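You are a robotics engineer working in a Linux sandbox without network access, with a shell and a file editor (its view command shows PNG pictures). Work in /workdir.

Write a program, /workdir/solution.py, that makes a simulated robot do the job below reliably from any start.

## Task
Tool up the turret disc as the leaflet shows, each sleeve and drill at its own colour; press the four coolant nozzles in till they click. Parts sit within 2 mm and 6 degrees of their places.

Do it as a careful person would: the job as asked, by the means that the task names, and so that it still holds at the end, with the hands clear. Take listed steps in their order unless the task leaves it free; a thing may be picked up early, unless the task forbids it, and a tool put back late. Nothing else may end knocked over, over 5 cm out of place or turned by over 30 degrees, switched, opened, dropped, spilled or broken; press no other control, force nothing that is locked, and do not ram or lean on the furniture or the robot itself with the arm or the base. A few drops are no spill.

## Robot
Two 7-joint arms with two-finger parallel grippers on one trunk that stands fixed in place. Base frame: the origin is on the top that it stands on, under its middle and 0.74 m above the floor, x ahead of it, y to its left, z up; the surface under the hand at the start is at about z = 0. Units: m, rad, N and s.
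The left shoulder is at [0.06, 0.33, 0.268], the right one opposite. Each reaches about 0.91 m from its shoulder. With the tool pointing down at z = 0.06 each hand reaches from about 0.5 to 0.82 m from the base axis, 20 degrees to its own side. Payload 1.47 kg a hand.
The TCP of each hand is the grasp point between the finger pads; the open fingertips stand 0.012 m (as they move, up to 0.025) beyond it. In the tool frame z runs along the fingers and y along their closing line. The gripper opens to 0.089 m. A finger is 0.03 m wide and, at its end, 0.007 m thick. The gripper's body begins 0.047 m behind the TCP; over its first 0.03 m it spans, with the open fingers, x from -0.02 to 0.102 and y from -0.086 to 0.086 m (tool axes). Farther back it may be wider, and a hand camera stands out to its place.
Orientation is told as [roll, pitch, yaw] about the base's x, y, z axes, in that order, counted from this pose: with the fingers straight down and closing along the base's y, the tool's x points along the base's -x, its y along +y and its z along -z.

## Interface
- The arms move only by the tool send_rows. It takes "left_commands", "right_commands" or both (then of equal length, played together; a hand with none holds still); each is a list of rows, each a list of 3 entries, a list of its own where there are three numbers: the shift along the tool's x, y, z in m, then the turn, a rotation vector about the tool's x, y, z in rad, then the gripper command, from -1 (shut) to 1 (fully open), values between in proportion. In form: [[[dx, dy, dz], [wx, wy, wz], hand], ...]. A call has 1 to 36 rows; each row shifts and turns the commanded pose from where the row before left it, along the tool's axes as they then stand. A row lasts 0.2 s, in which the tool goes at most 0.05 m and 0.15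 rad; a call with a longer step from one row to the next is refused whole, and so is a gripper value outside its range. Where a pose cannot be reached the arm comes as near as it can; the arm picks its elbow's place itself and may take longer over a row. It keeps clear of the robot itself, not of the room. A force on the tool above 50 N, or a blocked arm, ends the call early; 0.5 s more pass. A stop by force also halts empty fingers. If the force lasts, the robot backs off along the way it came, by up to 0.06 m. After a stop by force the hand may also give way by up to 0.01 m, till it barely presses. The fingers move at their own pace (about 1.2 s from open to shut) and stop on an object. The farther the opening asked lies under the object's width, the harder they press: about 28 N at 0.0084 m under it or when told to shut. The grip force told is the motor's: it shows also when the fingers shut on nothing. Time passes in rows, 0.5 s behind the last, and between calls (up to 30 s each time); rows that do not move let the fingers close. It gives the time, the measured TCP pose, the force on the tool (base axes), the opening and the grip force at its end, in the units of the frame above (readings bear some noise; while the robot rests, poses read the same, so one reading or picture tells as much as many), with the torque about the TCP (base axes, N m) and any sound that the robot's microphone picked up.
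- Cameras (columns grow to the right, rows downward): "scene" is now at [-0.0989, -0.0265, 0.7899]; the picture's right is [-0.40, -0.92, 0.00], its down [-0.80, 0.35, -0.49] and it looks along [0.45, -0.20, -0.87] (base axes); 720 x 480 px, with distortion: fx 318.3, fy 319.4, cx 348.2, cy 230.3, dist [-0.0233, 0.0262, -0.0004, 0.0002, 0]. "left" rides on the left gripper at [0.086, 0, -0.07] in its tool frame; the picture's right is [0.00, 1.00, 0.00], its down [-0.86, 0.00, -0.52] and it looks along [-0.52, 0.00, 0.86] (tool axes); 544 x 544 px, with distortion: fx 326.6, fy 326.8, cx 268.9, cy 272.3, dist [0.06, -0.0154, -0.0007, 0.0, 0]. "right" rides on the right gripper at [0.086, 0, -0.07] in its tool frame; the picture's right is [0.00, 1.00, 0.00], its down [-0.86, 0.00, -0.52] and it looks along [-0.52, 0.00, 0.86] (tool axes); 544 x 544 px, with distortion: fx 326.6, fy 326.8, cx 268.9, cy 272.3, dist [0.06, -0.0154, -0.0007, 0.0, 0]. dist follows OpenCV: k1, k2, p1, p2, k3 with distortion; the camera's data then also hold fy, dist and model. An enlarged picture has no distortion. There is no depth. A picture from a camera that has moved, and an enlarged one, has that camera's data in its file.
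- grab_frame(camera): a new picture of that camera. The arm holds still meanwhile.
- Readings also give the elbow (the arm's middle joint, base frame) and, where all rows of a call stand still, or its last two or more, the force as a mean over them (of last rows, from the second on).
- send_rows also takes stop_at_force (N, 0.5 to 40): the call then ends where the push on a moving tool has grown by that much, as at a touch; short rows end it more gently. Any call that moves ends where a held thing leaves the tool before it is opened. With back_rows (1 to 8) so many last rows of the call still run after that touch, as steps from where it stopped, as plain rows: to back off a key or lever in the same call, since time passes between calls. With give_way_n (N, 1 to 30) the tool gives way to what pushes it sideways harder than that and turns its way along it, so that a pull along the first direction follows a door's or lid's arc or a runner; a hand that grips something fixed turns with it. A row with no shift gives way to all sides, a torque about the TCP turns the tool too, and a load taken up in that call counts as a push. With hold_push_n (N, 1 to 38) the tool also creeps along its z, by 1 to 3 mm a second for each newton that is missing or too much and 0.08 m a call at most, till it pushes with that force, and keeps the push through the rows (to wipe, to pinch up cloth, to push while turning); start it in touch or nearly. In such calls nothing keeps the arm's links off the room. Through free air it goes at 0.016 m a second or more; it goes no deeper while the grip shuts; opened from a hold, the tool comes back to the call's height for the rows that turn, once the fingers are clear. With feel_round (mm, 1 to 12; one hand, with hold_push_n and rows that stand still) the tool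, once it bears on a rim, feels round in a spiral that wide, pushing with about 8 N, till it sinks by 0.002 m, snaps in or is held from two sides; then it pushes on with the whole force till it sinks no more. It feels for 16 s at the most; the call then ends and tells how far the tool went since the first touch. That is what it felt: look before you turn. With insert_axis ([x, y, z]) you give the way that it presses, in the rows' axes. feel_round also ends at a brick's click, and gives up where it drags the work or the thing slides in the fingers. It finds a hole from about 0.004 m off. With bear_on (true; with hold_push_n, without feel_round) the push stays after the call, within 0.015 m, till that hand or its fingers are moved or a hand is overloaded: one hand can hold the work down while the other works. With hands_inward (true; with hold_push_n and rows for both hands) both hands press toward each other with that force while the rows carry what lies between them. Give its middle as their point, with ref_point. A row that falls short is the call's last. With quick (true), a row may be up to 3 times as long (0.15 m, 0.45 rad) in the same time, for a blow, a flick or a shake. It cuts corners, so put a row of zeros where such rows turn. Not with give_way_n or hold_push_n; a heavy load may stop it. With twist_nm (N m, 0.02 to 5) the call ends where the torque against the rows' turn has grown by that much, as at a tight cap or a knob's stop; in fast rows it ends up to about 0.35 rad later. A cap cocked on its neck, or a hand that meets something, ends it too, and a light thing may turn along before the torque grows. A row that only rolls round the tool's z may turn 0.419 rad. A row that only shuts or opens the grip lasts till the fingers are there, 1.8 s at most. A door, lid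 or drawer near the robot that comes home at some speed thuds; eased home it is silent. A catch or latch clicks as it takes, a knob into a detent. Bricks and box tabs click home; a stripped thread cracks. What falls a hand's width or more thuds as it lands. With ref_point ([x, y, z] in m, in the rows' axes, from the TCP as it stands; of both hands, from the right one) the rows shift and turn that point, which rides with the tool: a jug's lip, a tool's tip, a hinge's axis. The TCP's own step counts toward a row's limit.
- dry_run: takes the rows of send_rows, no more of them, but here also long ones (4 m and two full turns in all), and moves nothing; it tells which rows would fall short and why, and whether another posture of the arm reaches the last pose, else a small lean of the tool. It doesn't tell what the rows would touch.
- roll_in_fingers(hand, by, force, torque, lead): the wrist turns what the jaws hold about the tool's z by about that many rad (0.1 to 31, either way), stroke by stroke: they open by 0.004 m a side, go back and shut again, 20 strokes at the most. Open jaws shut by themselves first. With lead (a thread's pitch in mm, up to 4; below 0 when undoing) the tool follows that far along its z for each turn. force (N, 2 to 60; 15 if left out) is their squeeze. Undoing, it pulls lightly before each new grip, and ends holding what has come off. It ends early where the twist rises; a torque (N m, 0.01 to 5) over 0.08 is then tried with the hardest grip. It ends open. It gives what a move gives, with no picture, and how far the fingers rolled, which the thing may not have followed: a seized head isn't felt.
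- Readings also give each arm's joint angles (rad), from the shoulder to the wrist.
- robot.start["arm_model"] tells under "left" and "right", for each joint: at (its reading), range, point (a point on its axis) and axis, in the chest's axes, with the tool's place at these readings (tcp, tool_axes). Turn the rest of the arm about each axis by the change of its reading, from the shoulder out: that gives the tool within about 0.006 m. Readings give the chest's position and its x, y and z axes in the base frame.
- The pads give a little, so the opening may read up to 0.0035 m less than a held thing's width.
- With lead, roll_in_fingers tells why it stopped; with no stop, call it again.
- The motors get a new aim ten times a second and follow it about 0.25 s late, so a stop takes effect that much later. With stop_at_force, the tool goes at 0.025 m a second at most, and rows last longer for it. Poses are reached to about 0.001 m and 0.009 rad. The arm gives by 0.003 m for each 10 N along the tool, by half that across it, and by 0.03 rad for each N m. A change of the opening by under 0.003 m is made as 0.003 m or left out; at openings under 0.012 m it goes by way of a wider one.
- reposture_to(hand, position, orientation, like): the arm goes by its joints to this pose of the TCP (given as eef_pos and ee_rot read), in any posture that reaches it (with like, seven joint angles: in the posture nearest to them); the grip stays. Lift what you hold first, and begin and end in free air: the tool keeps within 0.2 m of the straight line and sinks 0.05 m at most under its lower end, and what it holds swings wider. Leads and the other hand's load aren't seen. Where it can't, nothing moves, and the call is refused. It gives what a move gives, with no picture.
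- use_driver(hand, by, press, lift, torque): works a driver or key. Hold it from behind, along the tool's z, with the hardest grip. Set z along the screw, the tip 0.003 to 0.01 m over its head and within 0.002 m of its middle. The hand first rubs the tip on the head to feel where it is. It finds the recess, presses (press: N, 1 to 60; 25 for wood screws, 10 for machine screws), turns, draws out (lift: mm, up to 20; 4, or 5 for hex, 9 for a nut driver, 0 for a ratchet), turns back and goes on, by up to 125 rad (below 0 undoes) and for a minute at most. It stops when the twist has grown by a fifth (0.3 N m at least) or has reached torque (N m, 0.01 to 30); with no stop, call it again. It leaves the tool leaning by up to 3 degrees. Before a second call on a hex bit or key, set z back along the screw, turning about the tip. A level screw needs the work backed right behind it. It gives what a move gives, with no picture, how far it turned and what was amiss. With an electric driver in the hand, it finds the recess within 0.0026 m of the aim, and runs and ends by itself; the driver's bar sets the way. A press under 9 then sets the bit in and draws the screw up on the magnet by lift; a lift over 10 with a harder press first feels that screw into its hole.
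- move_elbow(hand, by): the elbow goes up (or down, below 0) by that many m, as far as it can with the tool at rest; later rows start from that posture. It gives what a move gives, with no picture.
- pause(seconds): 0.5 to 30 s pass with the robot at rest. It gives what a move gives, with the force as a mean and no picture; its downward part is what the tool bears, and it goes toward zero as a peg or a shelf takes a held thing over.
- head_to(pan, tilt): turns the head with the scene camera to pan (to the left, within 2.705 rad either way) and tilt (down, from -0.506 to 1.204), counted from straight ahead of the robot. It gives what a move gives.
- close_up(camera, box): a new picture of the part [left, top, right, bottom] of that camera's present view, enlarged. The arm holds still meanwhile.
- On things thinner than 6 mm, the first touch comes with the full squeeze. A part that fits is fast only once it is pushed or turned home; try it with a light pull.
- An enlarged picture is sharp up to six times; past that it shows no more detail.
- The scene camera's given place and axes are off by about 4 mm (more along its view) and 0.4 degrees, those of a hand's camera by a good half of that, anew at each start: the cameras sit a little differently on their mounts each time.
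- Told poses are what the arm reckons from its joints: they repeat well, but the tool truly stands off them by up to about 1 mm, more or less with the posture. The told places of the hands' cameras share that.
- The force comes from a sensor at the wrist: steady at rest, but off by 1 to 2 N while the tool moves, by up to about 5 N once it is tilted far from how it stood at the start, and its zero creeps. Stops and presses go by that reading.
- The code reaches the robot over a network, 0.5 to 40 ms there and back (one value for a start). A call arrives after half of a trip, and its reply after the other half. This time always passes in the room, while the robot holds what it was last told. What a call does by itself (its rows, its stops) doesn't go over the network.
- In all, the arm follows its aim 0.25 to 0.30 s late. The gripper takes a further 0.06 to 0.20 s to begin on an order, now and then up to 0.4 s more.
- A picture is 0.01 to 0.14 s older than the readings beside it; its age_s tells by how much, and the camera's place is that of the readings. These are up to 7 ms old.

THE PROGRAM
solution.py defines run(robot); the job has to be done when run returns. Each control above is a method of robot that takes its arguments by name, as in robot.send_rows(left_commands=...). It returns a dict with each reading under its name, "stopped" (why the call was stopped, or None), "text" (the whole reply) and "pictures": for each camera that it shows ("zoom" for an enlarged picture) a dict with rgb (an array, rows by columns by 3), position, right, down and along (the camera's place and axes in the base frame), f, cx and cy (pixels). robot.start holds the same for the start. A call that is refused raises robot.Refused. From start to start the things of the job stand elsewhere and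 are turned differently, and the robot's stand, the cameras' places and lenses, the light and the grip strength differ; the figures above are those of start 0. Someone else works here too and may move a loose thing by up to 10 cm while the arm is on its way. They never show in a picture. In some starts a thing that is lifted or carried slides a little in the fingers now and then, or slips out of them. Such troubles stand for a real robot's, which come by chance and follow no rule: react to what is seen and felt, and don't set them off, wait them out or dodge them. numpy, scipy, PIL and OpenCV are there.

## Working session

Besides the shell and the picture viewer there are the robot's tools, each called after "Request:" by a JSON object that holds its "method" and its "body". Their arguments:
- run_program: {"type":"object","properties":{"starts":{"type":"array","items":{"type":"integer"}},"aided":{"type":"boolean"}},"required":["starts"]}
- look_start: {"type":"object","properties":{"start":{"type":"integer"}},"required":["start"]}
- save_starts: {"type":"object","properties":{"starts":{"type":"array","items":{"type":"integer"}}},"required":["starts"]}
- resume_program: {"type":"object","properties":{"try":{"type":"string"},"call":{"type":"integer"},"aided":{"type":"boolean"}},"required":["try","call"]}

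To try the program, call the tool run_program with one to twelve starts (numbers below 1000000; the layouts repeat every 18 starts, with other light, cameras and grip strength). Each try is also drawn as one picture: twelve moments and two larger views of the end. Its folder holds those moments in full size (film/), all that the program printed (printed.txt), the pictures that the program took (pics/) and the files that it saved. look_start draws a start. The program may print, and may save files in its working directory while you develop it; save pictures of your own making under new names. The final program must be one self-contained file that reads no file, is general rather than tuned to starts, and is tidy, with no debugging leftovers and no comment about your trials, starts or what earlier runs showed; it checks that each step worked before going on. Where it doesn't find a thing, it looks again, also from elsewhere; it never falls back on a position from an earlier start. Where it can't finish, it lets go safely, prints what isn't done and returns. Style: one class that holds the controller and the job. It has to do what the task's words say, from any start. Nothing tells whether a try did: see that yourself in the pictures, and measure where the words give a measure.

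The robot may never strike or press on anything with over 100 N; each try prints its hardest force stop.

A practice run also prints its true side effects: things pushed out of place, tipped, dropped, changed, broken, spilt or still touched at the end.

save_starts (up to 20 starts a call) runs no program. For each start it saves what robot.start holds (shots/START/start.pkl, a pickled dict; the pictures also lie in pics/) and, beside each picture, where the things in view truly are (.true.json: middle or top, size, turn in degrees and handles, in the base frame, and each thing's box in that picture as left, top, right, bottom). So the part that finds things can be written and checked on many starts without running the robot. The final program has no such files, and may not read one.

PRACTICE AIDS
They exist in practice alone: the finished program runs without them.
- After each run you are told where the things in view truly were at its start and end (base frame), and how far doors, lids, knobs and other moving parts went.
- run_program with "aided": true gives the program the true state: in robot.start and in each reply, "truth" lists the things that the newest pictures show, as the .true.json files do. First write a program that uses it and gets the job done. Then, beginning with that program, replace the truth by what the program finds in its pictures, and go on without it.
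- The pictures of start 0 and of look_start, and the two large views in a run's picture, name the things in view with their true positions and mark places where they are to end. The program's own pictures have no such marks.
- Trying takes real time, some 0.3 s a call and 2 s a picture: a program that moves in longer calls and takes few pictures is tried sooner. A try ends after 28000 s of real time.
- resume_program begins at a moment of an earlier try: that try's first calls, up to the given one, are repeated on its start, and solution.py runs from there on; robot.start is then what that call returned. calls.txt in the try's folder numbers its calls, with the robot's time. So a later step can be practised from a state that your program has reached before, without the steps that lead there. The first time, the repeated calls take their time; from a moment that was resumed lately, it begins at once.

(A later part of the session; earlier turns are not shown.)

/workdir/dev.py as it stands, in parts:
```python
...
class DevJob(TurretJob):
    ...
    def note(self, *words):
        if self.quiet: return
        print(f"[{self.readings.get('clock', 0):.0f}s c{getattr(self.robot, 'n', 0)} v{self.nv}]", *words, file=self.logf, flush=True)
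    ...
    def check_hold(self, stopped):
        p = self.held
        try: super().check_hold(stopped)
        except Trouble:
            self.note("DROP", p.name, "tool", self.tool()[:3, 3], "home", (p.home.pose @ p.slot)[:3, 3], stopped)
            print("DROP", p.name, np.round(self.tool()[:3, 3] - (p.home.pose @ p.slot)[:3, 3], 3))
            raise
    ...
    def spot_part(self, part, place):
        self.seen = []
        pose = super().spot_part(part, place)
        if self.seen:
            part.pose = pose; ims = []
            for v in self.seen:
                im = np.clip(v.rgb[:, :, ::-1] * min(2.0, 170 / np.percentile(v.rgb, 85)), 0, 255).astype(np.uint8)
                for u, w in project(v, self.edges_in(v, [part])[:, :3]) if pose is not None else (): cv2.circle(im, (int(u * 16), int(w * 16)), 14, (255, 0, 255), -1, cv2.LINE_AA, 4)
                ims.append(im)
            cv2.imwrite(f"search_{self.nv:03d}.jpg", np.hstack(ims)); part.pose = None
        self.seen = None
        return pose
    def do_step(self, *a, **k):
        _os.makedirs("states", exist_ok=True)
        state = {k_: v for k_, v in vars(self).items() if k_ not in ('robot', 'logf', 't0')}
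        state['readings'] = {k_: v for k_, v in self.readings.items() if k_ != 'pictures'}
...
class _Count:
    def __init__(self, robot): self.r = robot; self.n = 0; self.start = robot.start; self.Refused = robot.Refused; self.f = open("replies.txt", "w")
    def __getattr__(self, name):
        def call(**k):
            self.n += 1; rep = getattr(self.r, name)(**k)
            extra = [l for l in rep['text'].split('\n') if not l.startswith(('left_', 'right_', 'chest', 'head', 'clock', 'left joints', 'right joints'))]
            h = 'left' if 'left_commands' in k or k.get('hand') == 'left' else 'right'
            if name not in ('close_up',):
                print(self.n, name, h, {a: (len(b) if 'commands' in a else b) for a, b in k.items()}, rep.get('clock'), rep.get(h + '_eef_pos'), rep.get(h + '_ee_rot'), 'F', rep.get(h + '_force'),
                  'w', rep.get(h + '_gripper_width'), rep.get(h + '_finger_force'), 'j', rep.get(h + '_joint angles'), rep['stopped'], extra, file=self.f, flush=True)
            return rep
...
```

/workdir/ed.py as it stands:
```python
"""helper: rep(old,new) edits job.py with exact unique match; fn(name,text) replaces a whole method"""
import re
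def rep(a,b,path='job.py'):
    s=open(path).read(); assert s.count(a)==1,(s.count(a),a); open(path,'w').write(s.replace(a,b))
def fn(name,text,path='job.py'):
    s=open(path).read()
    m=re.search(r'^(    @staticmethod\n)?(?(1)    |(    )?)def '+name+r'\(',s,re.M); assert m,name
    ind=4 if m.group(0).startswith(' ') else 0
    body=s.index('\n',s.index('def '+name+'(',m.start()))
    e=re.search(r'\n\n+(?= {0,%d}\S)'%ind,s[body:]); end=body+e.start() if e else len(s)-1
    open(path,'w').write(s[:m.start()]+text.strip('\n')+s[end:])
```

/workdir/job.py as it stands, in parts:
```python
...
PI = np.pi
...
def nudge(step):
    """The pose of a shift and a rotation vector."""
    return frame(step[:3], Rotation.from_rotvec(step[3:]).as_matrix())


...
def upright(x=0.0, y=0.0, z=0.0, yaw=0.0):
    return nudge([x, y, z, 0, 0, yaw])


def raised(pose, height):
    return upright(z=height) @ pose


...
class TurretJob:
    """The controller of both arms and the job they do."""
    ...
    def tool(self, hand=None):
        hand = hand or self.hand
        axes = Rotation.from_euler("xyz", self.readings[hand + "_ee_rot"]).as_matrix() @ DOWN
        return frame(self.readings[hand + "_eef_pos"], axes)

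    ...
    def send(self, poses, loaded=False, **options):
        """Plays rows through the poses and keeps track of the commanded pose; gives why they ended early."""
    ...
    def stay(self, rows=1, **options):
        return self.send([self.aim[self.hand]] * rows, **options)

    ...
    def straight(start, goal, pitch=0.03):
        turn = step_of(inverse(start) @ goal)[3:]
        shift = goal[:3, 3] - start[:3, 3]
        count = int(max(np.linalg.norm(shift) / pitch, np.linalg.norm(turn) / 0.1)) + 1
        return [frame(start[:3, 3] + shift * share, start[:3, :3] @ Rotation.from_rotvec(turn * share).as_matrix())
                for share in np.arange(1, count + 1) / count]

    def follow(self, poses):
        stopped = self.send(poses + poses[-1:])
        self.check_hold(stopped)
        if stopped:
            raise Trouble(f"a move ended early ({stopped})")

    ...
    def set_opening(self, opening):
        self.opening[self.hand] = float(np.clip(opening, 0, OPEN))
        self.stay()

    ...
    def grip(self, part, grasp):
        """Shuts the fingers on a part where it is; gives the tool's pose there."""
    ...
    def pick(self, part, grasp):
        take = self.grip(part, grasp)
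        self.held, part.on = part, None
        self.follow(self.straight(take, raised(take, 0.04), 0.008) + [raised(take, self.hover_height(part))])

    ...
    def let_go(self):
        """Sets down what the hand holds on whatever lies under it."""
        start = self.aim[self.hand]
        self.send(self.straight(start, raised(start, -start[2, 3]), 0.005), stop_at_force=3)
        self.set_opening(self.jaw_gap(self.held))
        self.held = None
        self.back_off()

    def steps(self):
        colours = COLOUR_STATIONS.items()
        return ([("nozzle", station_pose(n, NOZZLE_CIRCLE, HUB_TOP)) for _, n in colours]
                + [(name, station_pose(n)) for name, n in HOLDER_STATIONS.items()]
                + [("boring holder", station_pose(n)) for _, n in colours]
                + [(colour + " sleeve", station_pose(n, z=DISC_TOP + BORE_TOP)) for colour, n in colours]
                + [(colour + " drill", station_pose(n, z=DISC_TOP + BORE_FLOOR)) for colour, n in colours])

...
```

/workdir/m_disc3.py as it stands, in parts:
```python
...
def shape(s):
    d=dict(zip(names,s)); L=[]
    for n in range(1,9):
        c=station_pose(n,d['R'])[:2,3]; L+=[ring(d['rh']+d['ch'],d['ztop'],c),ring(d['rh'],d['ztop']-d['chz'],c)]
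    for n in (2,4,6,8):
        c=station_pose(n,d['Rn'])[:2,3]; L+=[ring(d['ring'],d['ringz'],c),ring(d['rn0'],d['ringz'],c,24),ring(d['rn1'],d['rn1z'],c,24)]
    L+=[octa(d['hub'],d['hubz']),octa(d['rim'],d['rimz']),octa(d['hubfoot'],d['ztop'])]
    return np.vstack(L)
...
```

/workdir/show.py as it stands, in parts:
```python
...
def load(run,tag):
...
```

```bash
cd /workdir && grep -H "left the tool" runs/0{18,19,20,21,22,23,26,27,28}*/replies.txt | grep -v 027_start3 | sed -e 's/F \[.*stopped in row/ row/' | cut -c1-190
```

```text
runs/018_start0/replies.txt:249 send_rows right {'right_commands': 7} 312.3 [0.1747, -0.0734, 0.1313] [0.003, 0.0, -1.438]  row 7 (right hand): the held thing left the tool; the commanded po
runs/021_start11/replies.txt:266 send_rows right {'right_commands': 8} 336.1 [0.1593, -0.0202, 0.1334] [0.0, 0.004, -1.578]  row 8 (right hand): the held thing left the tool; the commanded p
runs/021_start11/replies.txt:398 send_rows right {'right_commands': 8} 517.4 [0.4105, -0.5858, 0.1137] [-0.002, 0.002, 1.232]  row 8 (right hand): the held thing left the tool; the commanded
runs/021_start13/replies.txt:293 send_rows right {'right_commands': 7} 371.3 [0.3302, -0.0134, 0.1455] [-0.003, -0.002, 1.953]  row 7 (right hand): the held thing left the tool; the commande
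runs/021_start13/replies.txt:323 send_rows right {'right_commands': 8} 407.9 [0.215, -0.0603, 0.1139] [-0.002, 0.005, -1.187]  row 6 (right hand): the held thing left the tool; the commanded
runs/021_start9/replies.txt:467 send_rows right {'right_commands': 8} 615.5 [0.5249, 0.1857, 0.1786] [0.0, 0.0, -2.768]  row 8 (right hand): the held thing left the tool; the commanded pose 
runs/026_start17/replies.txt:238 send_rows right {'right_commands': 7} 319.4 [0.2942, -0.4138, 0.1315] [0.0, 0.0, -1.707]  row 7 (right hand): the held thing left the tool; the commanded pos
runs/026_start17/replies.txt:353 send_rows right {'right_commands': 7} 476.9 [0.564, -0.6355, 0.1098] [0.002, 0.004, 3.03]  row 6 (right hand): the held thing left the tool; the commanded po
runs/026_start7/replies.txt:310 send_rows right {'right_commands': 26} 396.0 [0.3993, -0.4399, 0.2338] [0.002, -0.004, 0.857]  row 4 (right hand): the held thing left the tool; the commanded
runs/028_start10/replies.txt:352 send_rows right {'right_commands': 8} 458.8 [0.3615, -0.6128, 0.1147] [-0.002, 0.0, 2.808]  row 8 (right hand): the held thing left the tool; the commanded p
```

```bash
cd /workdir && python3 - <<'E'
import pickle
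d=pickle.load(open('runs/024_start0/drops.pkl','rb'))
t=d[1]['truth']; print(type(t)); print(t if not isinstance(t,(list,dict)) else (t[:3] if isinstance(t,list) else {k:(v[:2] if isinstance(v,list) else v) for k,v in t.items()}))
E
cat > tail_x.py <<'E'

# ---- practice only: lets each part fall once, to try the recovery
def _pick(self, part, grasp):
    if part.on is not part.home or getattr(part, 'dropped', 0):
        return TurretJob.pick(self, part, grasp)
    part.dropped = 1; rng = self.rng
    take = self.grip(part, grasp); self.held, part.on = part, None
    lift = max(part.shape.stem, 0.026 * ("drill" in part.name))
    a, d = rng.uniform(0, 2 * PI), rng.uniform(0.002, 0.012)
    goal = upright(d * np.cos(a), d * np.sin(a), lift + rng.uniform(0.004, 0.035)) @ take @ nudge([0, 0, 0, *rng.normal(0, 0.07, 2), 0])
    self.follow(self.straight(take, raised(take, lift + 0.003), 0.008) + self.straight(raised(take, lift + 0.003), goal))
    self.set_opening(part.shape.width + 0.015); self.stay(2)
    self.opening[self.hand] = 0
    self.send(self.straight(goal, raised(goal, 0.04), 0.04))
    self.in_hand = inverse(self.tool()) @ goal @ self.in_hand
    self.check_hold("left the tool")
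def _step(self, name, local):
    try:
        _do(self, name, local)
    except Lost as lost:
        self.note("LOST", lost); print("LOST", lost)
        if self.held: self.let_go()
        self.parts = [p for p in self.parts if not (getattr(p, 'dropped', 0) and p.name == name and p.on is not self.fixtures['disc'])]
        if name == 'boring holder' or 'sleeve' in name:
            self.todo[1:] = [s for s in self.todo[1:] if np.abs(s[1][:2, 3] - local[:2, 3]).max() > 0.001]
def _steps(self):
    self.rng = rng = np.random.default_rng(int(self.robot.start['pictures']['right']['rgb'].astype(int).sum()))
    s = TurretJob.steps(self); a, b = rng.permutation(4)[:2]
    return [s[a], s[4], s[5 + rng.integers(3)], s[8 + a], s[8 + b], s[12 + a], s[12 + b], s[16 + a], s[16 + b]]
_do = DevJob.do_step
DevJob.pick, DevJob.do_step, DevJob.steps = _pick, _step, _steps
E
python3 - <<'E'
from ed import *
rep("            extra = [l for","            if rep.get('truth'): self.truth = rep['truth']\n            extra = [l for",'dev.py')
rep("self.r = robot; self.n = 0;","self.r = robot; self.truth = None; self.n = 0;",'dev.py')
rep('''            cv2.imwrite(f"search_{self.nv:03d}.jpg", np.hstack(ims)); part.pose = None
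''','''            cv2.imwrite(f"search_{self.nv:03d}.jpg", np.hstack(ims)); part.pose = None
            views = [{k: (x.astype(np.uint8) if k == 'rgb' else x) for k, x in vars(v).items() if k != 'image'} for v in self.seen]
            _pickle.dump(dict(views=views, place=place, pose=pose, index=[p is part for p in self.parts].index(True), truth=self.robot.truth,
                              fixtures={k: f.pose for k, f in self.fixtures.items()}, free=self.free_spots, last=part.last, hand=self.hand, shoulder=self.shoulder,
                              parts=[(p.name, p.pose, p.home.name, p.slot, p.on and p.on.name) for p in self.parts]), open(f"search_{self.nv:03d}.pkl", "wb"))
''','dev.py')
E
./build tail_x.py
```

```text
<class 'list'>
[{'name': 'black roughing holder', 'centre': [0.303, -0.418, 0.035], 'size': [0.072, 0.046, 0.058], 'yaw': -84.0, 'tilt': 0, 'foot_top_z': [0.006, 0.064]}, {'name': 'silver finishing holder', 'centre': [0.172, -0.054, 0.035], 'size': [0.08, 0.046, 0.058], 'yaw': 97.0, 'tilt': 0, 'foot_top_z': [0.006, 0.064]}, {'name': 'gold threading holder', 'centre': [0.295, -0.039, 0.035], 'size': [0.076, 0.046, 0.058], 'yaw': 97.0, 'tilt': 0, 'foot_top_z': [0.006, 0.064]}]
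```

Request:
{"method": "run_program", "body": {"starts": [0,2,5,9], "aided": true}}

```text
start 0: the program ran to its end; ended at 327 s after 214 calls; force stops 0; side effects: none; picture: runs/029_start0/film.png
truly, at the start (base frame, m): black roughing holder middle [0.303, -0.418, 0.035], turned -84.0 degrees; silver finishing holder middle [0.172, -0.054, 0.035], turned 97.0 degrees; gold threading holder middle [0.295, -0.039, 0.035], turned 97.0 degrees; orange blanking stopper middle [0.425, -0.388, 0.036], turned -84.0 degrees; boring holder middle [0.236, -0.062, 0.041], turned 97.0 degrees; boring holder middle [0.359, -0.046, 0.041], turned 97.0 degrees; boring holder middle [0.24, -0.412, 0.041], turned -84.0 degrees; boring holder middle [0.363, -0.398, 0.041], turned -84.0 degrees; green reducing sleeve middle [0.204, -0.543, 0.023], turned -87.0 degrees; machine reamer middle [0.224, 0.071, 0.063], turned -73.0 degrees; red reducing sleeve middle [0.26, -0.54, 0.023], turned -87.0 degrees; spotting drill middle [0.277, 0.088, 0.049], turned -73.0 degrees; yellow reducing sleeve middle [0.316, -0.536, 0.023], turned -87.0 degrees; core drill middle [0.331, 0.104, 0.054], turned -73.0 degrees; blue reducing sleeve middle [0.148, -0.546, 0.023], turned -87.0 degrees; stub drill middle [0.384, 0.121, 0.059], turned -73.0 degrees
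truly, at the end (base frame, m): black roughing holder middle [0.303, -0.418, 0.035], turned -84.0 degrees; silver finishing holder middle [0.172, -0.052, 0.035], turned 99.0 degrees; gold threading holder middle [0.295, -0.035, 0.035], turned 99.0 degrees; orange blanking stopper middle [0.425, -0.388, 0.036], turned -84.0 degrees; boring holder middle [0.236, -0.06, 0.041], turned 99.0 degrees; boring holder middle [0.359, -0.039, 0.041], turned 98.0 degrees; boring holder middle [0.24, -0.412, 0.041], turned -84.0 degrees; boring holder middle [0.363, -0.398, 0.041], turned -84.0 degrees; green reducing sleeve middle [0.204, -0.543, 0.023], turned -87.0 degrees; machine reamer middle [0.224, 0.071, 0.063], turned -73.0 degrees; red reducing sleeve middle [0.26, -0.54, 0.023], turned -87.0 degrees; spotting drill middle [0.277, 0.088, 0.049], turned -73.0 degrees; yellow reducing sleeve middle [0.316, -0.536, 0.023], turned -87.0 degrees; core drill middle [0.331, 0.104, 0.054], turned -73.0 degrees; blue reducing sleeve middle [0.148, -0.546, 0.023], turned -87.0 degrees; stub drill middle [0.384, 0.121, 0.059], turned -73.0 degrees
 early (out of reach).
Trying again, as a move ended early (out of reach).
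LOST the stopper could not be mounted
Trying again, as a move ended early (out of reach).
Trying again, as a move ended early (out of reach).
Trying again, as a move ended early (out of reach).
Trying again, as a move ended early (out of reach).
Trying again, as a move ended early (out of reach).
Trying again, as a move ended early (out of reach).
Trying again, as a move ended early (out of reach).
Trying again, as a move ended early (out of reach).
Trying again, as a move ended early (out of reach).
Trying again, as a move ended early (out of reach).
Trying again, as a move ended early (out of reach).
Trying again, as a move ended early (out of reach).
Trying again, as a move ended early (out of reach).
Trying again, as a move ended early (out of reach).
LOST the gold holder could not be mounted
Trying again, as a move ended early (out of reach).
Trying again, as a move ended early (out of reach).
Trying again, as a move ended early (out of reach).
Trying again, as a move ended early (out of reach).
Trying again, as a move ended early (out of reach).
Trying again, as a move ended early (out of reach).
Trying again, as a move ended early (out of reach).
Trying again, as a move ended early (out of reach).
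Trying again, as a move ended early (out of reach).
Trying again, as a move ended early (out of reach).
Trying again, as a move ended early (out of reach).
Trying again, as a move ended early (out of reach).
Trying again, as a move ended early (out of reach).
Trying again, as a move ended early (out of reach).
LOST the boring holder could not be mounted
Trying again, as a move ended early (out of reach).
Trying again, as a move ended early (out of reach).
Trying again, as a move ended early (out of reach).
Trying again, as a move ended early (out of reach).
Trying again, as a move ended early (out of reach).
Trying again, as a move ended early (out of reach).
Trying again, as a move ended early (out of reach).
Trying again, as a move ended early (out of reach).
Trying again, as a move ended early (out of reach).
Trying again, as a move ended early (out of reach).
Trying again, as a move ended early (out of reach).
Trying again, as a move ended early (out of reach).
Trying again, as a move ended early (out of reach).
Trying again, as a move ended early (out of reach).
LOST the boring holder could not be mounted
The hand could not be taken aside, as a move ended early (out of reach).

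start 2: the program ran to its end; ended at 2250 s after 767 calls; force stops 0; side effects: none; picture: runs/029_start2/film.png
truly, at the start (base frame, m): black roughing holder middle [0.241, -0.395, 0.035], turned -115.0 degrees; silver finishing holder middle [0.162, 0.049, 0.035], turned 83.0 degrees; gold threading holder middle [0.285, 0.033, 0.035], turned 83.0 degrees; orange blanking stopper middle [0.359, -0.434, 0.036], turned -115.0 degrees; boring holder middle [0.222, 0.025, 0.041], turned 83.0 degrees; boring holder middle [0.345, 0.011, 0.041], turned 83.0 degrees; boring holder middle [0.19, -0.356, 0.041], turned -115.0 degrees; boring holder middle [0.302, -0.41, 0.041], turned -115.0 degrees; green reducing sleeve middle [0.377, -0.597, 0.023], turned -92.0 degrees; machine reamer middle [0.388, 0.139, 0.063], turned -90.0 degrees; red reducing sleeve middle [0.433, -0.599, 0.023], turned -92.0 degrees; spotting drill middle [0.444, 0.139, 0.049], turned -90.0 degrees; yellow reducing sleeve middle [0.489, -0.6, 0.023], turned -92.0 degrees; core drill middle [0.5, 0.139, 0.054], turned -90.0 degrees; blue reducing sleeve middle [0.321, -0.596, 0.023], turned -92.0 degrees; stub drill middle [0.556, 0.139, 0.059], turned -90.0 degrees
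truly, at the end (base frame, m): black roughing holder middle [0.193, -0.495, 0.029], turned 40.0 degrees; silver finishing holder middle [0.162, 0.049, 0.035], turned 84.0 degrees; gold threading holder middle [0.286, 0.033, 0.035], turned 85.0 degrees; orange blanking stopper middle [0.442, -0.22, 0.066], turned 36.0 degrees; boring holder middle [0.417, -0.287, 0.071], turned -45.0 degrees; boring holder middle [0.319, -0.058, 0.035], turned -97.0 degrees; boring holder middle [0.19, -0.356, 0.041], turned -115.0 degrees; boring holder middle [0.302, -0.41, 0.041], turned -115.0 degrees; green reducing sleeve middle [0.377, -0.597, 0.023], turned -92.0 degrees; machine reamer middle [0.388, 0.139, 0.063], turned -90.0 degrees; red reducing sleeve middle [0.433, -0.599, 0.023], turned -92.0 degrees; spotting drill middle [0.444, 0.139, 0.049], turned -90.0 degrees; yellow reducing sleeve middle [0.489, -0.6, 0.023], turned -92.0 degrees; core drill middle [0.5, 0.139, 0.054], turned -90.0 degrees; blue reducing sleeve middle [0.416, -0.285, 0.101], turned -10.0 degrees; stub drill middle [0.416, -0.285, 0.133], turned -116.0 degrees
DROP nozzle [0.007 0.    0.102]
Trying again, as the nozzle slipped out of the fingers.
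DROP stopper [0.007 0.005 0.12 ]
Trying again, as the stopper slipped out of the fingers.
DROP black holder [-0.     0.005  0.121]
Trying again, as the black holder slipped out of the fingers.
LOST neither hand can move the black holder
DROP boring holder [-0.002  0.005  0.127]
Trying again, as the boring holder slipped out of the fingers.
LOST neither hand can move the boring holder
DROP boring holder [-0.003 -0.003  0.146]
Trying again, as the boring holder slipped out of the fingers.
DROP blue sleeve [ 0.004 -0.005  0.099]
Trying again, as the blue sleeve slipped out of the fingers.
DROP blue drill [ 0.001 -0.006  0.192]
Trying again, as the blue drill slipped out of the fingers.

start 5: the program ran to its end; ended at 2180 s after 881 calls; force stops 0; side effects: none; picture: runs/029_start5/film.png
truly, at the start (base frame, m): black roughing holder middle [0.263, -0.448, 0.035], turned -101.0 degrees; silver finishing holder middle [0.241, 0.001, 0.035], turned 77.0 degrees; gold threading holder middle [0.361, -0.029, 0.035], turned 77.0 degrees; orange blanking stopper middle [0.388, -0.456, 0.036], turned -101.0 degrees; boring holder middle [0.297, -0.029, 0.041], turned 77.0 degrees; boring holder middle [0.418, -0.058, 0.041], turned 77.0 degrees; boring holder middle [0.205, -0.424, 0.041], turned -101.0 degrees; boring holder middle [0.327, -0.447, 0.041], turned -101.0 degrees; green reducing sleeve middle [0.409, -0.582, 0.023], turned -102.0 degrees; red reducing sleeve middle [0.464, -0.595, 0.023], turned -102.0 degrees; yellow reducing sleeve middle [0.519, -0.607, 0.023], turned -102.0 degrees; blue reducing sleeve middle [0.355, -0.57, 0.023], turned -102.0 degrees; stub drill middle [0.328, 0.15, 0.059], turned -77.0 degrees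; coolant nozzle middle [0.344, -0.619, 0.038], turned -102.0 degrees; coolant nozzle middle [0.399, -0.631, 0.038], turned -102.0 degrees; coolant nozzle middle [0.453, -0.643, 0.038], turned -102.0 degrees
truly, at the end (base frame, m): black roughing holder middle [0.263, -0.448, 0.035], turned -101.0 degrees; silver finishing holder middle [0.241, 0.001, 0.035], turned 77.0 degrees; gold threading holder middle [0.365, -0.03, 0.035], turned 66.0 degrees; orange blanking stopper middle [0.442, -0.22, 0.066], turned -171.0 degrees; boring holder middle [0.417, -0.287, 0.071], turned -45.0 degrees; boring holder middle [0.205, -0.424, 0.041], turned -101.0 degrees; boring holder middle [0.327, -0.447, 0.041], turned -101.0 degrees; blue reducing sleeve middle [0.415, -0.285, 0.101], turned -76.0 degrees; stub drill middle [0.415, -0.285, 0.133], turned -128.0 degrees; right holder carrier middle [0.297, -0.438, 0.02], turned -101.0 degrees
DROP nozzle [ 0.006 -0.002  0.084]
Trying again, as the nozzle slipped out of the fingers.
DROP stopper [ 0.007 -0.002  0.113]
Trying again, as the stopper slipped out of the fingers.
DROP gold holder [ 0.001 -0.004  0.118]
Trying again, as the gold holder slipped out of the fingers.
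LOST neither hand can move the gold holder
Trying again, as the fingers did not get hold of the boring holder.
Trying again, as the fingers did not get hold of the boring holder.
Trying again, as the fingers did not get hold of the boring holder.
Trying again, as the fingers did not get hold of the boring holder.
Trying again, as the fingers did not get hold of the boring holder.
Trying again, as the fingers did not get hold of the boring holder.
Trying again, as the fingers did not get hold of the boring holder.
Trying again, as the fingers did not get hold of the boring holder.
Trying again, as the fingers did not get hold of the boring holder.
Trying again, as the fingers did not get hold of the boring holder.
Trying again, as the fingers did not get hold of the boring holder.
Trying again, as the fingers did not get hold of the boring holder.
Trying again, as the fingers did not get hold of the boring holder.
Trying again, as the fingers did not get hold of the boring holder.
LOST the boring holder could not be mounted
DROP boring holder [0.002 0.002 0.146]
Trying again, as the boring holder slipped out of the fingers.
Trying again, as the fingers did not get hold of the boring holder.
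DROP blue sleeve [ 0.006 -0.004  0.112]
Trying again, as the blue sleeve slipped out of the fingers.
DROP blue drill [ 0.008 -0.     0.165]
Trying again, as the blue drill slipped out of the fingers.

start 9: the program ran to its end; ended at 1190 s after 477 calls; force stops 0; side effects: none; picture: runs/029_start9/film.png
truly, at the start (base frame, m): black roughing holder middle [0.223, -0.46, 0.035], turned -97.0 degrees; gold threading holder middle [0.348, 0.02, 0.035], turned 96.0 degrees; orange blanking stopper middle [0.348, -0.459, 0.036], turned -97.0 degrees; boring holder middle [0.411, 0.012, 0.041], turned 96.0 degrees; boring holder middle [0.164, -0.439, 0.041], turned -97.0 degrees; boring holder middle [0.287, -0.454, 0.041], turned -97.0 degrees; green reducing sleeve middle [0.307, -0.593, 0.023], turned -82.0 degrees; machine reamer middle [0.368, 0.124, 0.063], turned -69.0 degrees; red reducing sleeve middle [0.362, -0.586, 0.023], turned -82.0 degrees; spotting drill middle [0.421, 0.145, 0.049], turned -69.0 degrees; yellow reducing sleeve middle [0.418, -0.578, 0.023], turned -82.0 degrees; core drill middle [0.473, 0.165, 0.054], turned -69.0 degrees; blue reducing sleeve middle [0.251, -0.601, 0.023], turned -82.0 degrees; stub drill middle [0.525, 0.186, 0.059], turned -69.0 degrees; coolant nozzle middle [0.258, -0.65, 0.038], turned -82.0 degrees; coolant nozzle middle [0.313, -0.643, 0.038], turned -82.0 degrees
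truly, at the end (base frame, m): 
DROP nozzle [0.01  0.002 0.09 ]
Trying again, as the nozzle slipped out of the fingers.
DROP stopper [0.    0.008 0.093]
Trying again, as the stopper slipped out of the fingers.
DROP gold holder [ 0.002 -0.007  0.123]
Trying again, as the gold holder slipped out of the fingers.
LOST neither hand can move the gold holder
DROP boring holder [-0.004  0.002  0.126]
Trying again, as the boring holder slipped out of the fingers.
LOST neither hand can move the boring holder
DROP boring holder [-0.003 -0.007  0.131]
Trying again, as the boring holder slipped out of the fingers.
DROP red sleeve [-0.007  0.01   0.093]
Trying again, as the red sleeve slipped out of the fingers.
DROP red drill [-0.005  0.008  0.162]
Trying again, as the red drill slipped out of the fingers.
LOST neither hand can move the red drill
```

```bash
cd /workdir && for s in 0 2; do echo == $s; grep -h "=====\|DROP\|LOST\|draw\|unw\|TROUBLE\|spotted\|confirmed\|real time" runs/029_start$s/log.txt | cut -c1-170 | uniq -f3 | head -70; done; grep -n "out of reach" runs/029_start0/replies.txt | head -3 | cut -c1-600
```

```text
== 0
[77s c45 v14] draw aside boring holder gold carrier 0.0006339659599325712 [0.00055897 0.00998437] 0.010120036390790947
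[88s c53 v15] drawn None [-0.9 -6.   0. ] [-0.0001  0.0068 -0.0002]
[106s c67 v20] ===== nozzle right to disc [-1.24  0.28  0.05  5.48  0.   -0.  ] [ 0.22  0.34  0.1   5.28 -0.   -0.  ] 0
[119s c77 v21] DROP nozzle tool [ 0.1472 -0.6038  0.1217] home [ 0.15097497 -0.59585852  0.02731828] left the tool
[119s c77 v21] TROUBLE the nozzle slipped out of the fingers
[138s c89 v26] spotted nozzle [ 0.149 -0.606  0.05 ] 0.46 0.84 [ 0.196 -0.664  0.008 -1.101 -1.192 -0.692]
[162s c95 v28] confirmed 0.39 0.79 [ 0.196 -0.664  0.007 -1.093 -1.185 -0.707] 0.0
[162s c96 v28] ===== nozzle right to table [-1.18  0.36  0.03  3.13  0.1  -0.  ] [ 0.65  0.58  0.03  3.02  0.1  -0.  ] 0.0203
[204s c115 v31] spotted nozzle [0.525 0.021 0.05 ] 0.4 0.76 [ 0.525  0.022  0.004  0.688 -1.413  0.091]
[241s c121 v33] confirmed 0.38 0.77 [ 0.525  0.022  0.007  0.696 -1.416  0.086] -0.01
[241s c122 v33] ===== nozzle right to rack [ 0.65  0.57  0.03  3.    0.74 -0.  ] [-1.26  0.3   0.06  2.89 -0.84  0.  ] 0.016
[259s c133 v34] TROUBLE there is no clear way
[262s c141 v34] ===== nozzle right to table [ 0.65  0.57  0.16  3.02  0.74 -0.  ] [ 0.65  0.57  0.03  3.02  0.73 -0.  ] 0.0159
[277s c148 v34] TROUBLE a move ended early (out of reach)
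[284s c157 v34] LOST the nozzle could not be mounted
[285s c158 v34] TROUBLE a move ended early (out of reach)
[295s c171 v34] LOST the stopper could not be mounted
[295s c172 v34] TROUBLE a move ended early (out of reach)
[305s c185 v34] LOST the gold holder could not be mounted
[306s c186 v34] TROUBLE a move ended early (out of reach)
[316s c199 v34] LOST the boring holder could not be mounted
[316s c200 v34] TROUBLE a move ended early (out of reach)
[326s c213 v34] LOST the boring holder could not be mounted
[327s c214 v34] real time 437.6279857158661 cpu 65.810462015
== 2
[79s c46 v14] ===== nozzle right to disc [-0.88  0.41  0.06  5.57 -0.    0.  ] [ 0.53  0.29  0.11  5.49 -0.    0.  ] 0
[93s c56 v15] DROP nozzle tool [ 0.3266 -0.6456  0.13  ] home [ 0.31976678 -0.64561041  0.02849039] left the tool
[93s c56 v15] TROUBLE the nozzle slipped out of the fingers
[111s c68 v20] spotted nozzle [ 0.328 -0.645  0.05 ] 0.4 0.81 [ 0.328 -0.644  0.036 -0.003  0.002 -2.559]
[138s c74 v22] confirmed 0.25 0.64 [ 0.328 -0.644  0.035  0.025 -0.015 -2.562] 1.0
[138s c75 v22] ===== nozzle right to disc [-0.86  0.41  0.06  5.31  0.    0.02] [ 0.53  0.29  0.11  5.49 -0.    0.  ] 0
[191s c114 v28] ===== stopper right to disc [-0.33  0.32  0.07  3.03 -0.   -0.  ] [ 0.28  0.4   0.1   6.   -0.    0.  ] 0
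[206s c124 v29] DROP stopper tool [ 0.366  -0.4281  0.1604] home [ 0.35918054 -0.43344172  0.0399235 ] left the tool
[206s c124 v29] TROUBLE the stopper slipped out of the fingers
[229s c141 v37] spotted stopper [ 0.365 -0.43   0.05 ] 0.43 0.88 [ 0.352 -0.441  0.052  0.931  0.256 -1.92 ]
[241s c147 v39] confirmed 0.45 0.88 [ 0.352 -0.441  0.053  0.932  0.257 -1.917] 0.69
[241s c148 v39] ===== stopper right to orange carrier [-0.39  0.31  0.08  4.35  0.6  -0.  ] [-0.32  0.33  0.07  3.54 -0.21 -0.  ] 0.0062
[299s c179 v50] spotted stopper [ 0.359 -0.434  0.05 ] 0.36 0.83 [ 0.359 -0.433  0.04  -0.001 -0.004  0.078]
[310s c185 v52] confirmed 0.42 0.9 [ 0.359 -0.433  0.041 -0.    -0.002  0.078] 1.0
[310s c186 v52] ===== stopper right to disc [-0.33  0.32  0.07  3.29  0.    0.  ] [ 0.28  0.4   0.1   6.   -0.    0.  ] 0
[361s c219 v57] ===== black holder right to disc [-0.24  0.19  0.07  4.51 -0.2  -0.  ] [ 0.5   0.23  0.1   2.64 -0.2   0.  ] 0
[379s c229 v58] DROP black holder tool [ 0.2473 -0.3751  0.1606] home [ 0.24763403 -0.38025375  0.039942  ] left the tool
[379s c229 v58] TROUBLE the black holder slipped out of the fingers
[396s c241 v63] spotted black holder [ 0.247 -0.378  0.05 ] -0.0 0.12 [ 0.247 -0.384  0.099 -0.094 -0.014 -2.083]
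[438s c247 v65] spotted black holder [ 0.247 -0.463  0.05 ] 0.36 0.86 [ 0.181 -0.505  0.025  2.953  1.064  0.003]
[480s c253 v67] confirmed 0.24 0.7 [ 0.181 -0.504  0.024  2.952  1.064  0.011] -1.0
[480s c253 v67] LOST neither hand can move the black holder
[480s c254 v67] ===== boring holder right to disc [ 0.87  0.44  0.08  3.73 -0.   -0.  ] [ 0.66  0.28  0.11  4.84 -0.    0.  ] 0
[509s c264 v68] DROP boring holder tool [0.343  0.0121 0.1679] home [0.34498445 0.00759745 0.0405107 ] left the tool
[509s c264 v68] TROUBLE the boring holder slipped out of the fingers
[530s c279 v74] spotted boring holder [0.346 0.012 0.05 ] 0.06 0.46 [ 0.321 -0.058  0.036  0.162  3.074 -0.126]
[572s c285 v76] spotted boring holder [0.261 0.012 0.05 ] 0.08 0.5 [ 0.314 -0.058  0.036  3.047 -0.182 -0.185]
[615s c291 v78] spotted boring holder [ 0.346 -0.073  0.05 ] 0.23 0.78 [ 0.319 -0.055  0.036  2.081 -2.353  0.002]
[656s c297 v80] confirmed 0.08 0.5 [ 0.319 -0.055  0.038 -2.069  2.352 -0.024] -1.0
[680s c303 v82] spotted boring holder [0.346 0.097 0.05 ] -0.0 0.19 [ 0.357  0.015  0.128 -0.261 -0.203  1.488]
[723s c309 v84] spotted boring holder [0.431 0.012 0.05 ] -0.0 0.19 [ 0.35   0.01   0.089 -0.343 -0.008  1.474]
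[765s c315 v86] spotted boring holder [ 0.261 -0.073  0.05 ] 0.13 0.59 [ 0.32  -0.055  0.036  2.081 -2.352  0.011]
[806s c321 v88] confirmed 0.09 0.52 [ 0.319 -0.055  0.037 -2.074  2.347 -0.024] -1.0
[826s c327 v90] spotted boring holder [0.261 0.097 0.05 ] -0.0 0.06 [0.351 0.012 0.108 0.12  0.029 1.496]
[864s c333 v92] spotted boring holder [ 0.431 -0.073  0.05 ] -0.0 0.0 [ 0.346  0.012  0.089 -0.078 -0.065  1.452]
[906s c339 v94] spotted boring holder [0.431 0.097 0.05 ] -0.0 0.2 [0.395 0.01  0.148 0.051 0.093 1.47 ]
[945s c345 v96] spotted boring holder [0.176 0.012 0.05 ] -0.0 0.0 [ 0.346  0.012  0.089 -0.078 -0.065  1.452]
[974s c351 v98] spotted boring holder [ 0.346 -0.158  0.11 ] 0.02 0.39 [ 0.319 -0.054  0.041 -2.201  2.092  0.245]
[1015s c357 v100] spotted boring holder [0.346 0.182 0.05 ] -0.0 0.0 [ 0.346  0.012  0.089 -0.078 -0.065  1.452]
[1058s c363 v102] spotted boring holder [0.516 0.012 0.05 ] -0.0 0.0 [ 0.346  0.012  0.089 -0.078 -0.065  1.452]
[1098s c369 v104] spotted boring holder [ 0.176 -0.073  0.05 ] -0.0 0.0 [ 0.346  0.012  0.089 -0.078 -0.065  1.452]
[1132s c383 v106] spotted boring holder [0.176 0.097 0.05 ] -0.0 0.0 [ 0.346  0.012  0.089 -0.078 -0.065  1.452]
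[1156s c389 v108] spotted boring holder [ 0.261 -0.158  0.11 ] -0.0 0.0 [ 0.346  0.012  0.089 -0.078 -0.065  1.452]
[1197s c399 v110] spotted boring holder [0.261 0.182 0.05 ] -0.0 0.0 [ 0.346  0.012  0.089 -0.078 -0.065  1.452]
[1233s c405 v112] spotted boring holder [ 0.431 -0.158  0.11 ] 0.02 0.39 [ 0.36  -0.088  0.058 -0.668  0.864  1.469]
[1275s c411 v114] spotted boring holder [0.431 0.182 0.05 ] -0.0 0.0 [ 0.346  0.012  0.089 -0.078 -0.065  1.452]
[1315s c417 v116] spotted boring holder [ 0.516 -0.073  0.05 ] -0.0 0.0 [ 0.346  0.012  0.089 -0.078 -0.065  1.452]
[1354s c423 v118] spotted boring holder [0.516 0.097 0.05 ] -0.0 0.0 [ 0.346  0.012  0.089 -0.078 -0.065  1.452]
[1395s c429 v120] spotted boring holder [ 0.176 -0.158  0.05 ] -0.0 0.0 [ 0.346  0.012  0.089 -0.078 -0.065  1.452]
[1440s c450 v123] spotted boring holder [ 0.516 -0.158  0.05 ] -0.0 0.0 [ 0.346  0.012  0.089 -0.078 -0.065  1.452]
[1482s c457 v125] spotted boring holder [0.516 0.182 0.05 ] -0.0 0.0 [ 0.346  0.012  0.089 -0.078 -0.065  1.452]
[1528s c466 v128] spotted boring holder [ 0.346 -0.243  0.11 ] -0.0 0.0 [ 0.346  0.012  0.089 -0.078 -0.065  1.452]
[1570s c472 v130] spotted boring holder [0.346 0.267 0.05 ] -0.0 0.0 [ 0.346  0.012  0.089 -0.078 -0.065  1.452]
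[1618s c487 v134] unwound [0.503, -0.216, -0.002, 1.714, -0.005, 1.646, -2.142] None
[1636s c497 v137] spotted boring holder [ 0.261 -0.243  0.11 ] -0.0 0.0 [ 0.346  0.012  0.089 -0.078 -0.065  1.452]
[1676s c503 v139] spotted boring holder [0.261 0.267 0.05 ] -0.0 0.0 [ 0.346  0.012  0.089 -0.078 -0.065  1.452]
[1700s c510 v141] spotted boring holder [ 0.431 -0.243  0.11 ] -0.0 0.0 [ 0.346  0.012  0.089 -0.078 -0.065  1.452]
[1783s c544 v151] spotted boring holder [0.346 0.012 0.05 ] 0.13 0.63 [ 0.32  -0.055  0.035 -2.084  2.342  0.001]
[1824s c550 v153] confirmed 0.13 0.65 [ 0.32  -0.055  0.036 -2.083  2.351 -0.006] -1.0
[1824s c550 v153] LOST neither hand can move the boring holder
[1824s c551 v153] ===== boring holder left to disc [-1.09  0.35  0.08  5.69  0.1   0.  ] [-1.05  0.71  0.11  3.4   0.1  -0.  ] 0
[1846s c561 v154] DROP boring holder tool [0.2192 0.0203 0.1858] home [0.22227925 0.0228288  0.03976944] left the tool
[1846s c561 v154] TROUBLE the boring holder slipped out of the fingers
[1861s c573 v159] spotted boring holder [0.218 0.026 0.05 ] 0.37 0.82 [0.236 0.026 0.063 0.272 0.535 1.423]
[1872s c579 v161] confirmed 0.36 0.78 [0.236 0.026 0.063 0.279 0.537 1.44 ] 0.85
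[1872s c580 v161] ===== boring holder left to gold carrier [-1.    0.35  0.1   4.1  -0.52  0.18] [-1.1   0.34  0.08  4.13 -0.    0.  ] 0
[1920s c606 v169] spotted boring holder [0.223 0.022 0.05 ] 0.31 0.75 [ 0.223  0.022  0.04  -0.013 -0.003  1.448]
[1961s c612 v171] confirmed 0.38 0.82 [ 0.223  0.022  0.04  -0.004 -0.001  1.464] 1.0
[1961s c613 v171] ===== boring holder left to disc [-1.09  0.35  0.08  5.69  0.1   0.  ] [-1.05  0.71  0.11  3.4   0.1  -0.  ] 0
[2004s c633 v175] ===== blue sleeve right to disc [-0.79  0.37  0.05  4.43 -0.    0.  ] [ 0.13  0.36  0.13  4.33 -0.    0.  ] 0
2:2 move_elbow right {'hand': 'right', 'by': 0.3} 2.5 [0.1483, -0.6479, 0.3802] [-0.003, 0.0, 0.249] F [0.0, 0.1, -0.1] w 0.0889 0.2 j [-1.401, -0.487, 0.072, 2.065, 0.035, 1.559, 1.555] None ['right hand out of reach, approached as far as the arm can: row 1']
6:7 move_elbow left {'hand': 'left', 'by': 0.3} 14.2 [0.1488, 0.648, 0.3799] [0.0, -0.002, 2.868] F [0.0, 0.1, -0.1] w 0.0889 0.1 j [-0.789, -0.525, -0.358, 2.056, -0.178, 1.585, -1.377] None ['left hand out of reach, approached as far as the arm can: row 1']
114:148 send_rows right {'right_commands': 7} 277.3 [0.3955, -0.0751, 0.4107] [0.0, 0.12, -2.618] F [0.3, -0.3, 0.1] w 0.0269 0.1 j [-2.016, -0.394, 2.358, 1.079, -2.852, -1.648, 3.058] None ['right hand out of reach, approached as far as the arm can: row 6 (row 6: joint 6, 7 at its end (1 is at the shoulder); short by 0.023 m and 0.122 rad)']
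```

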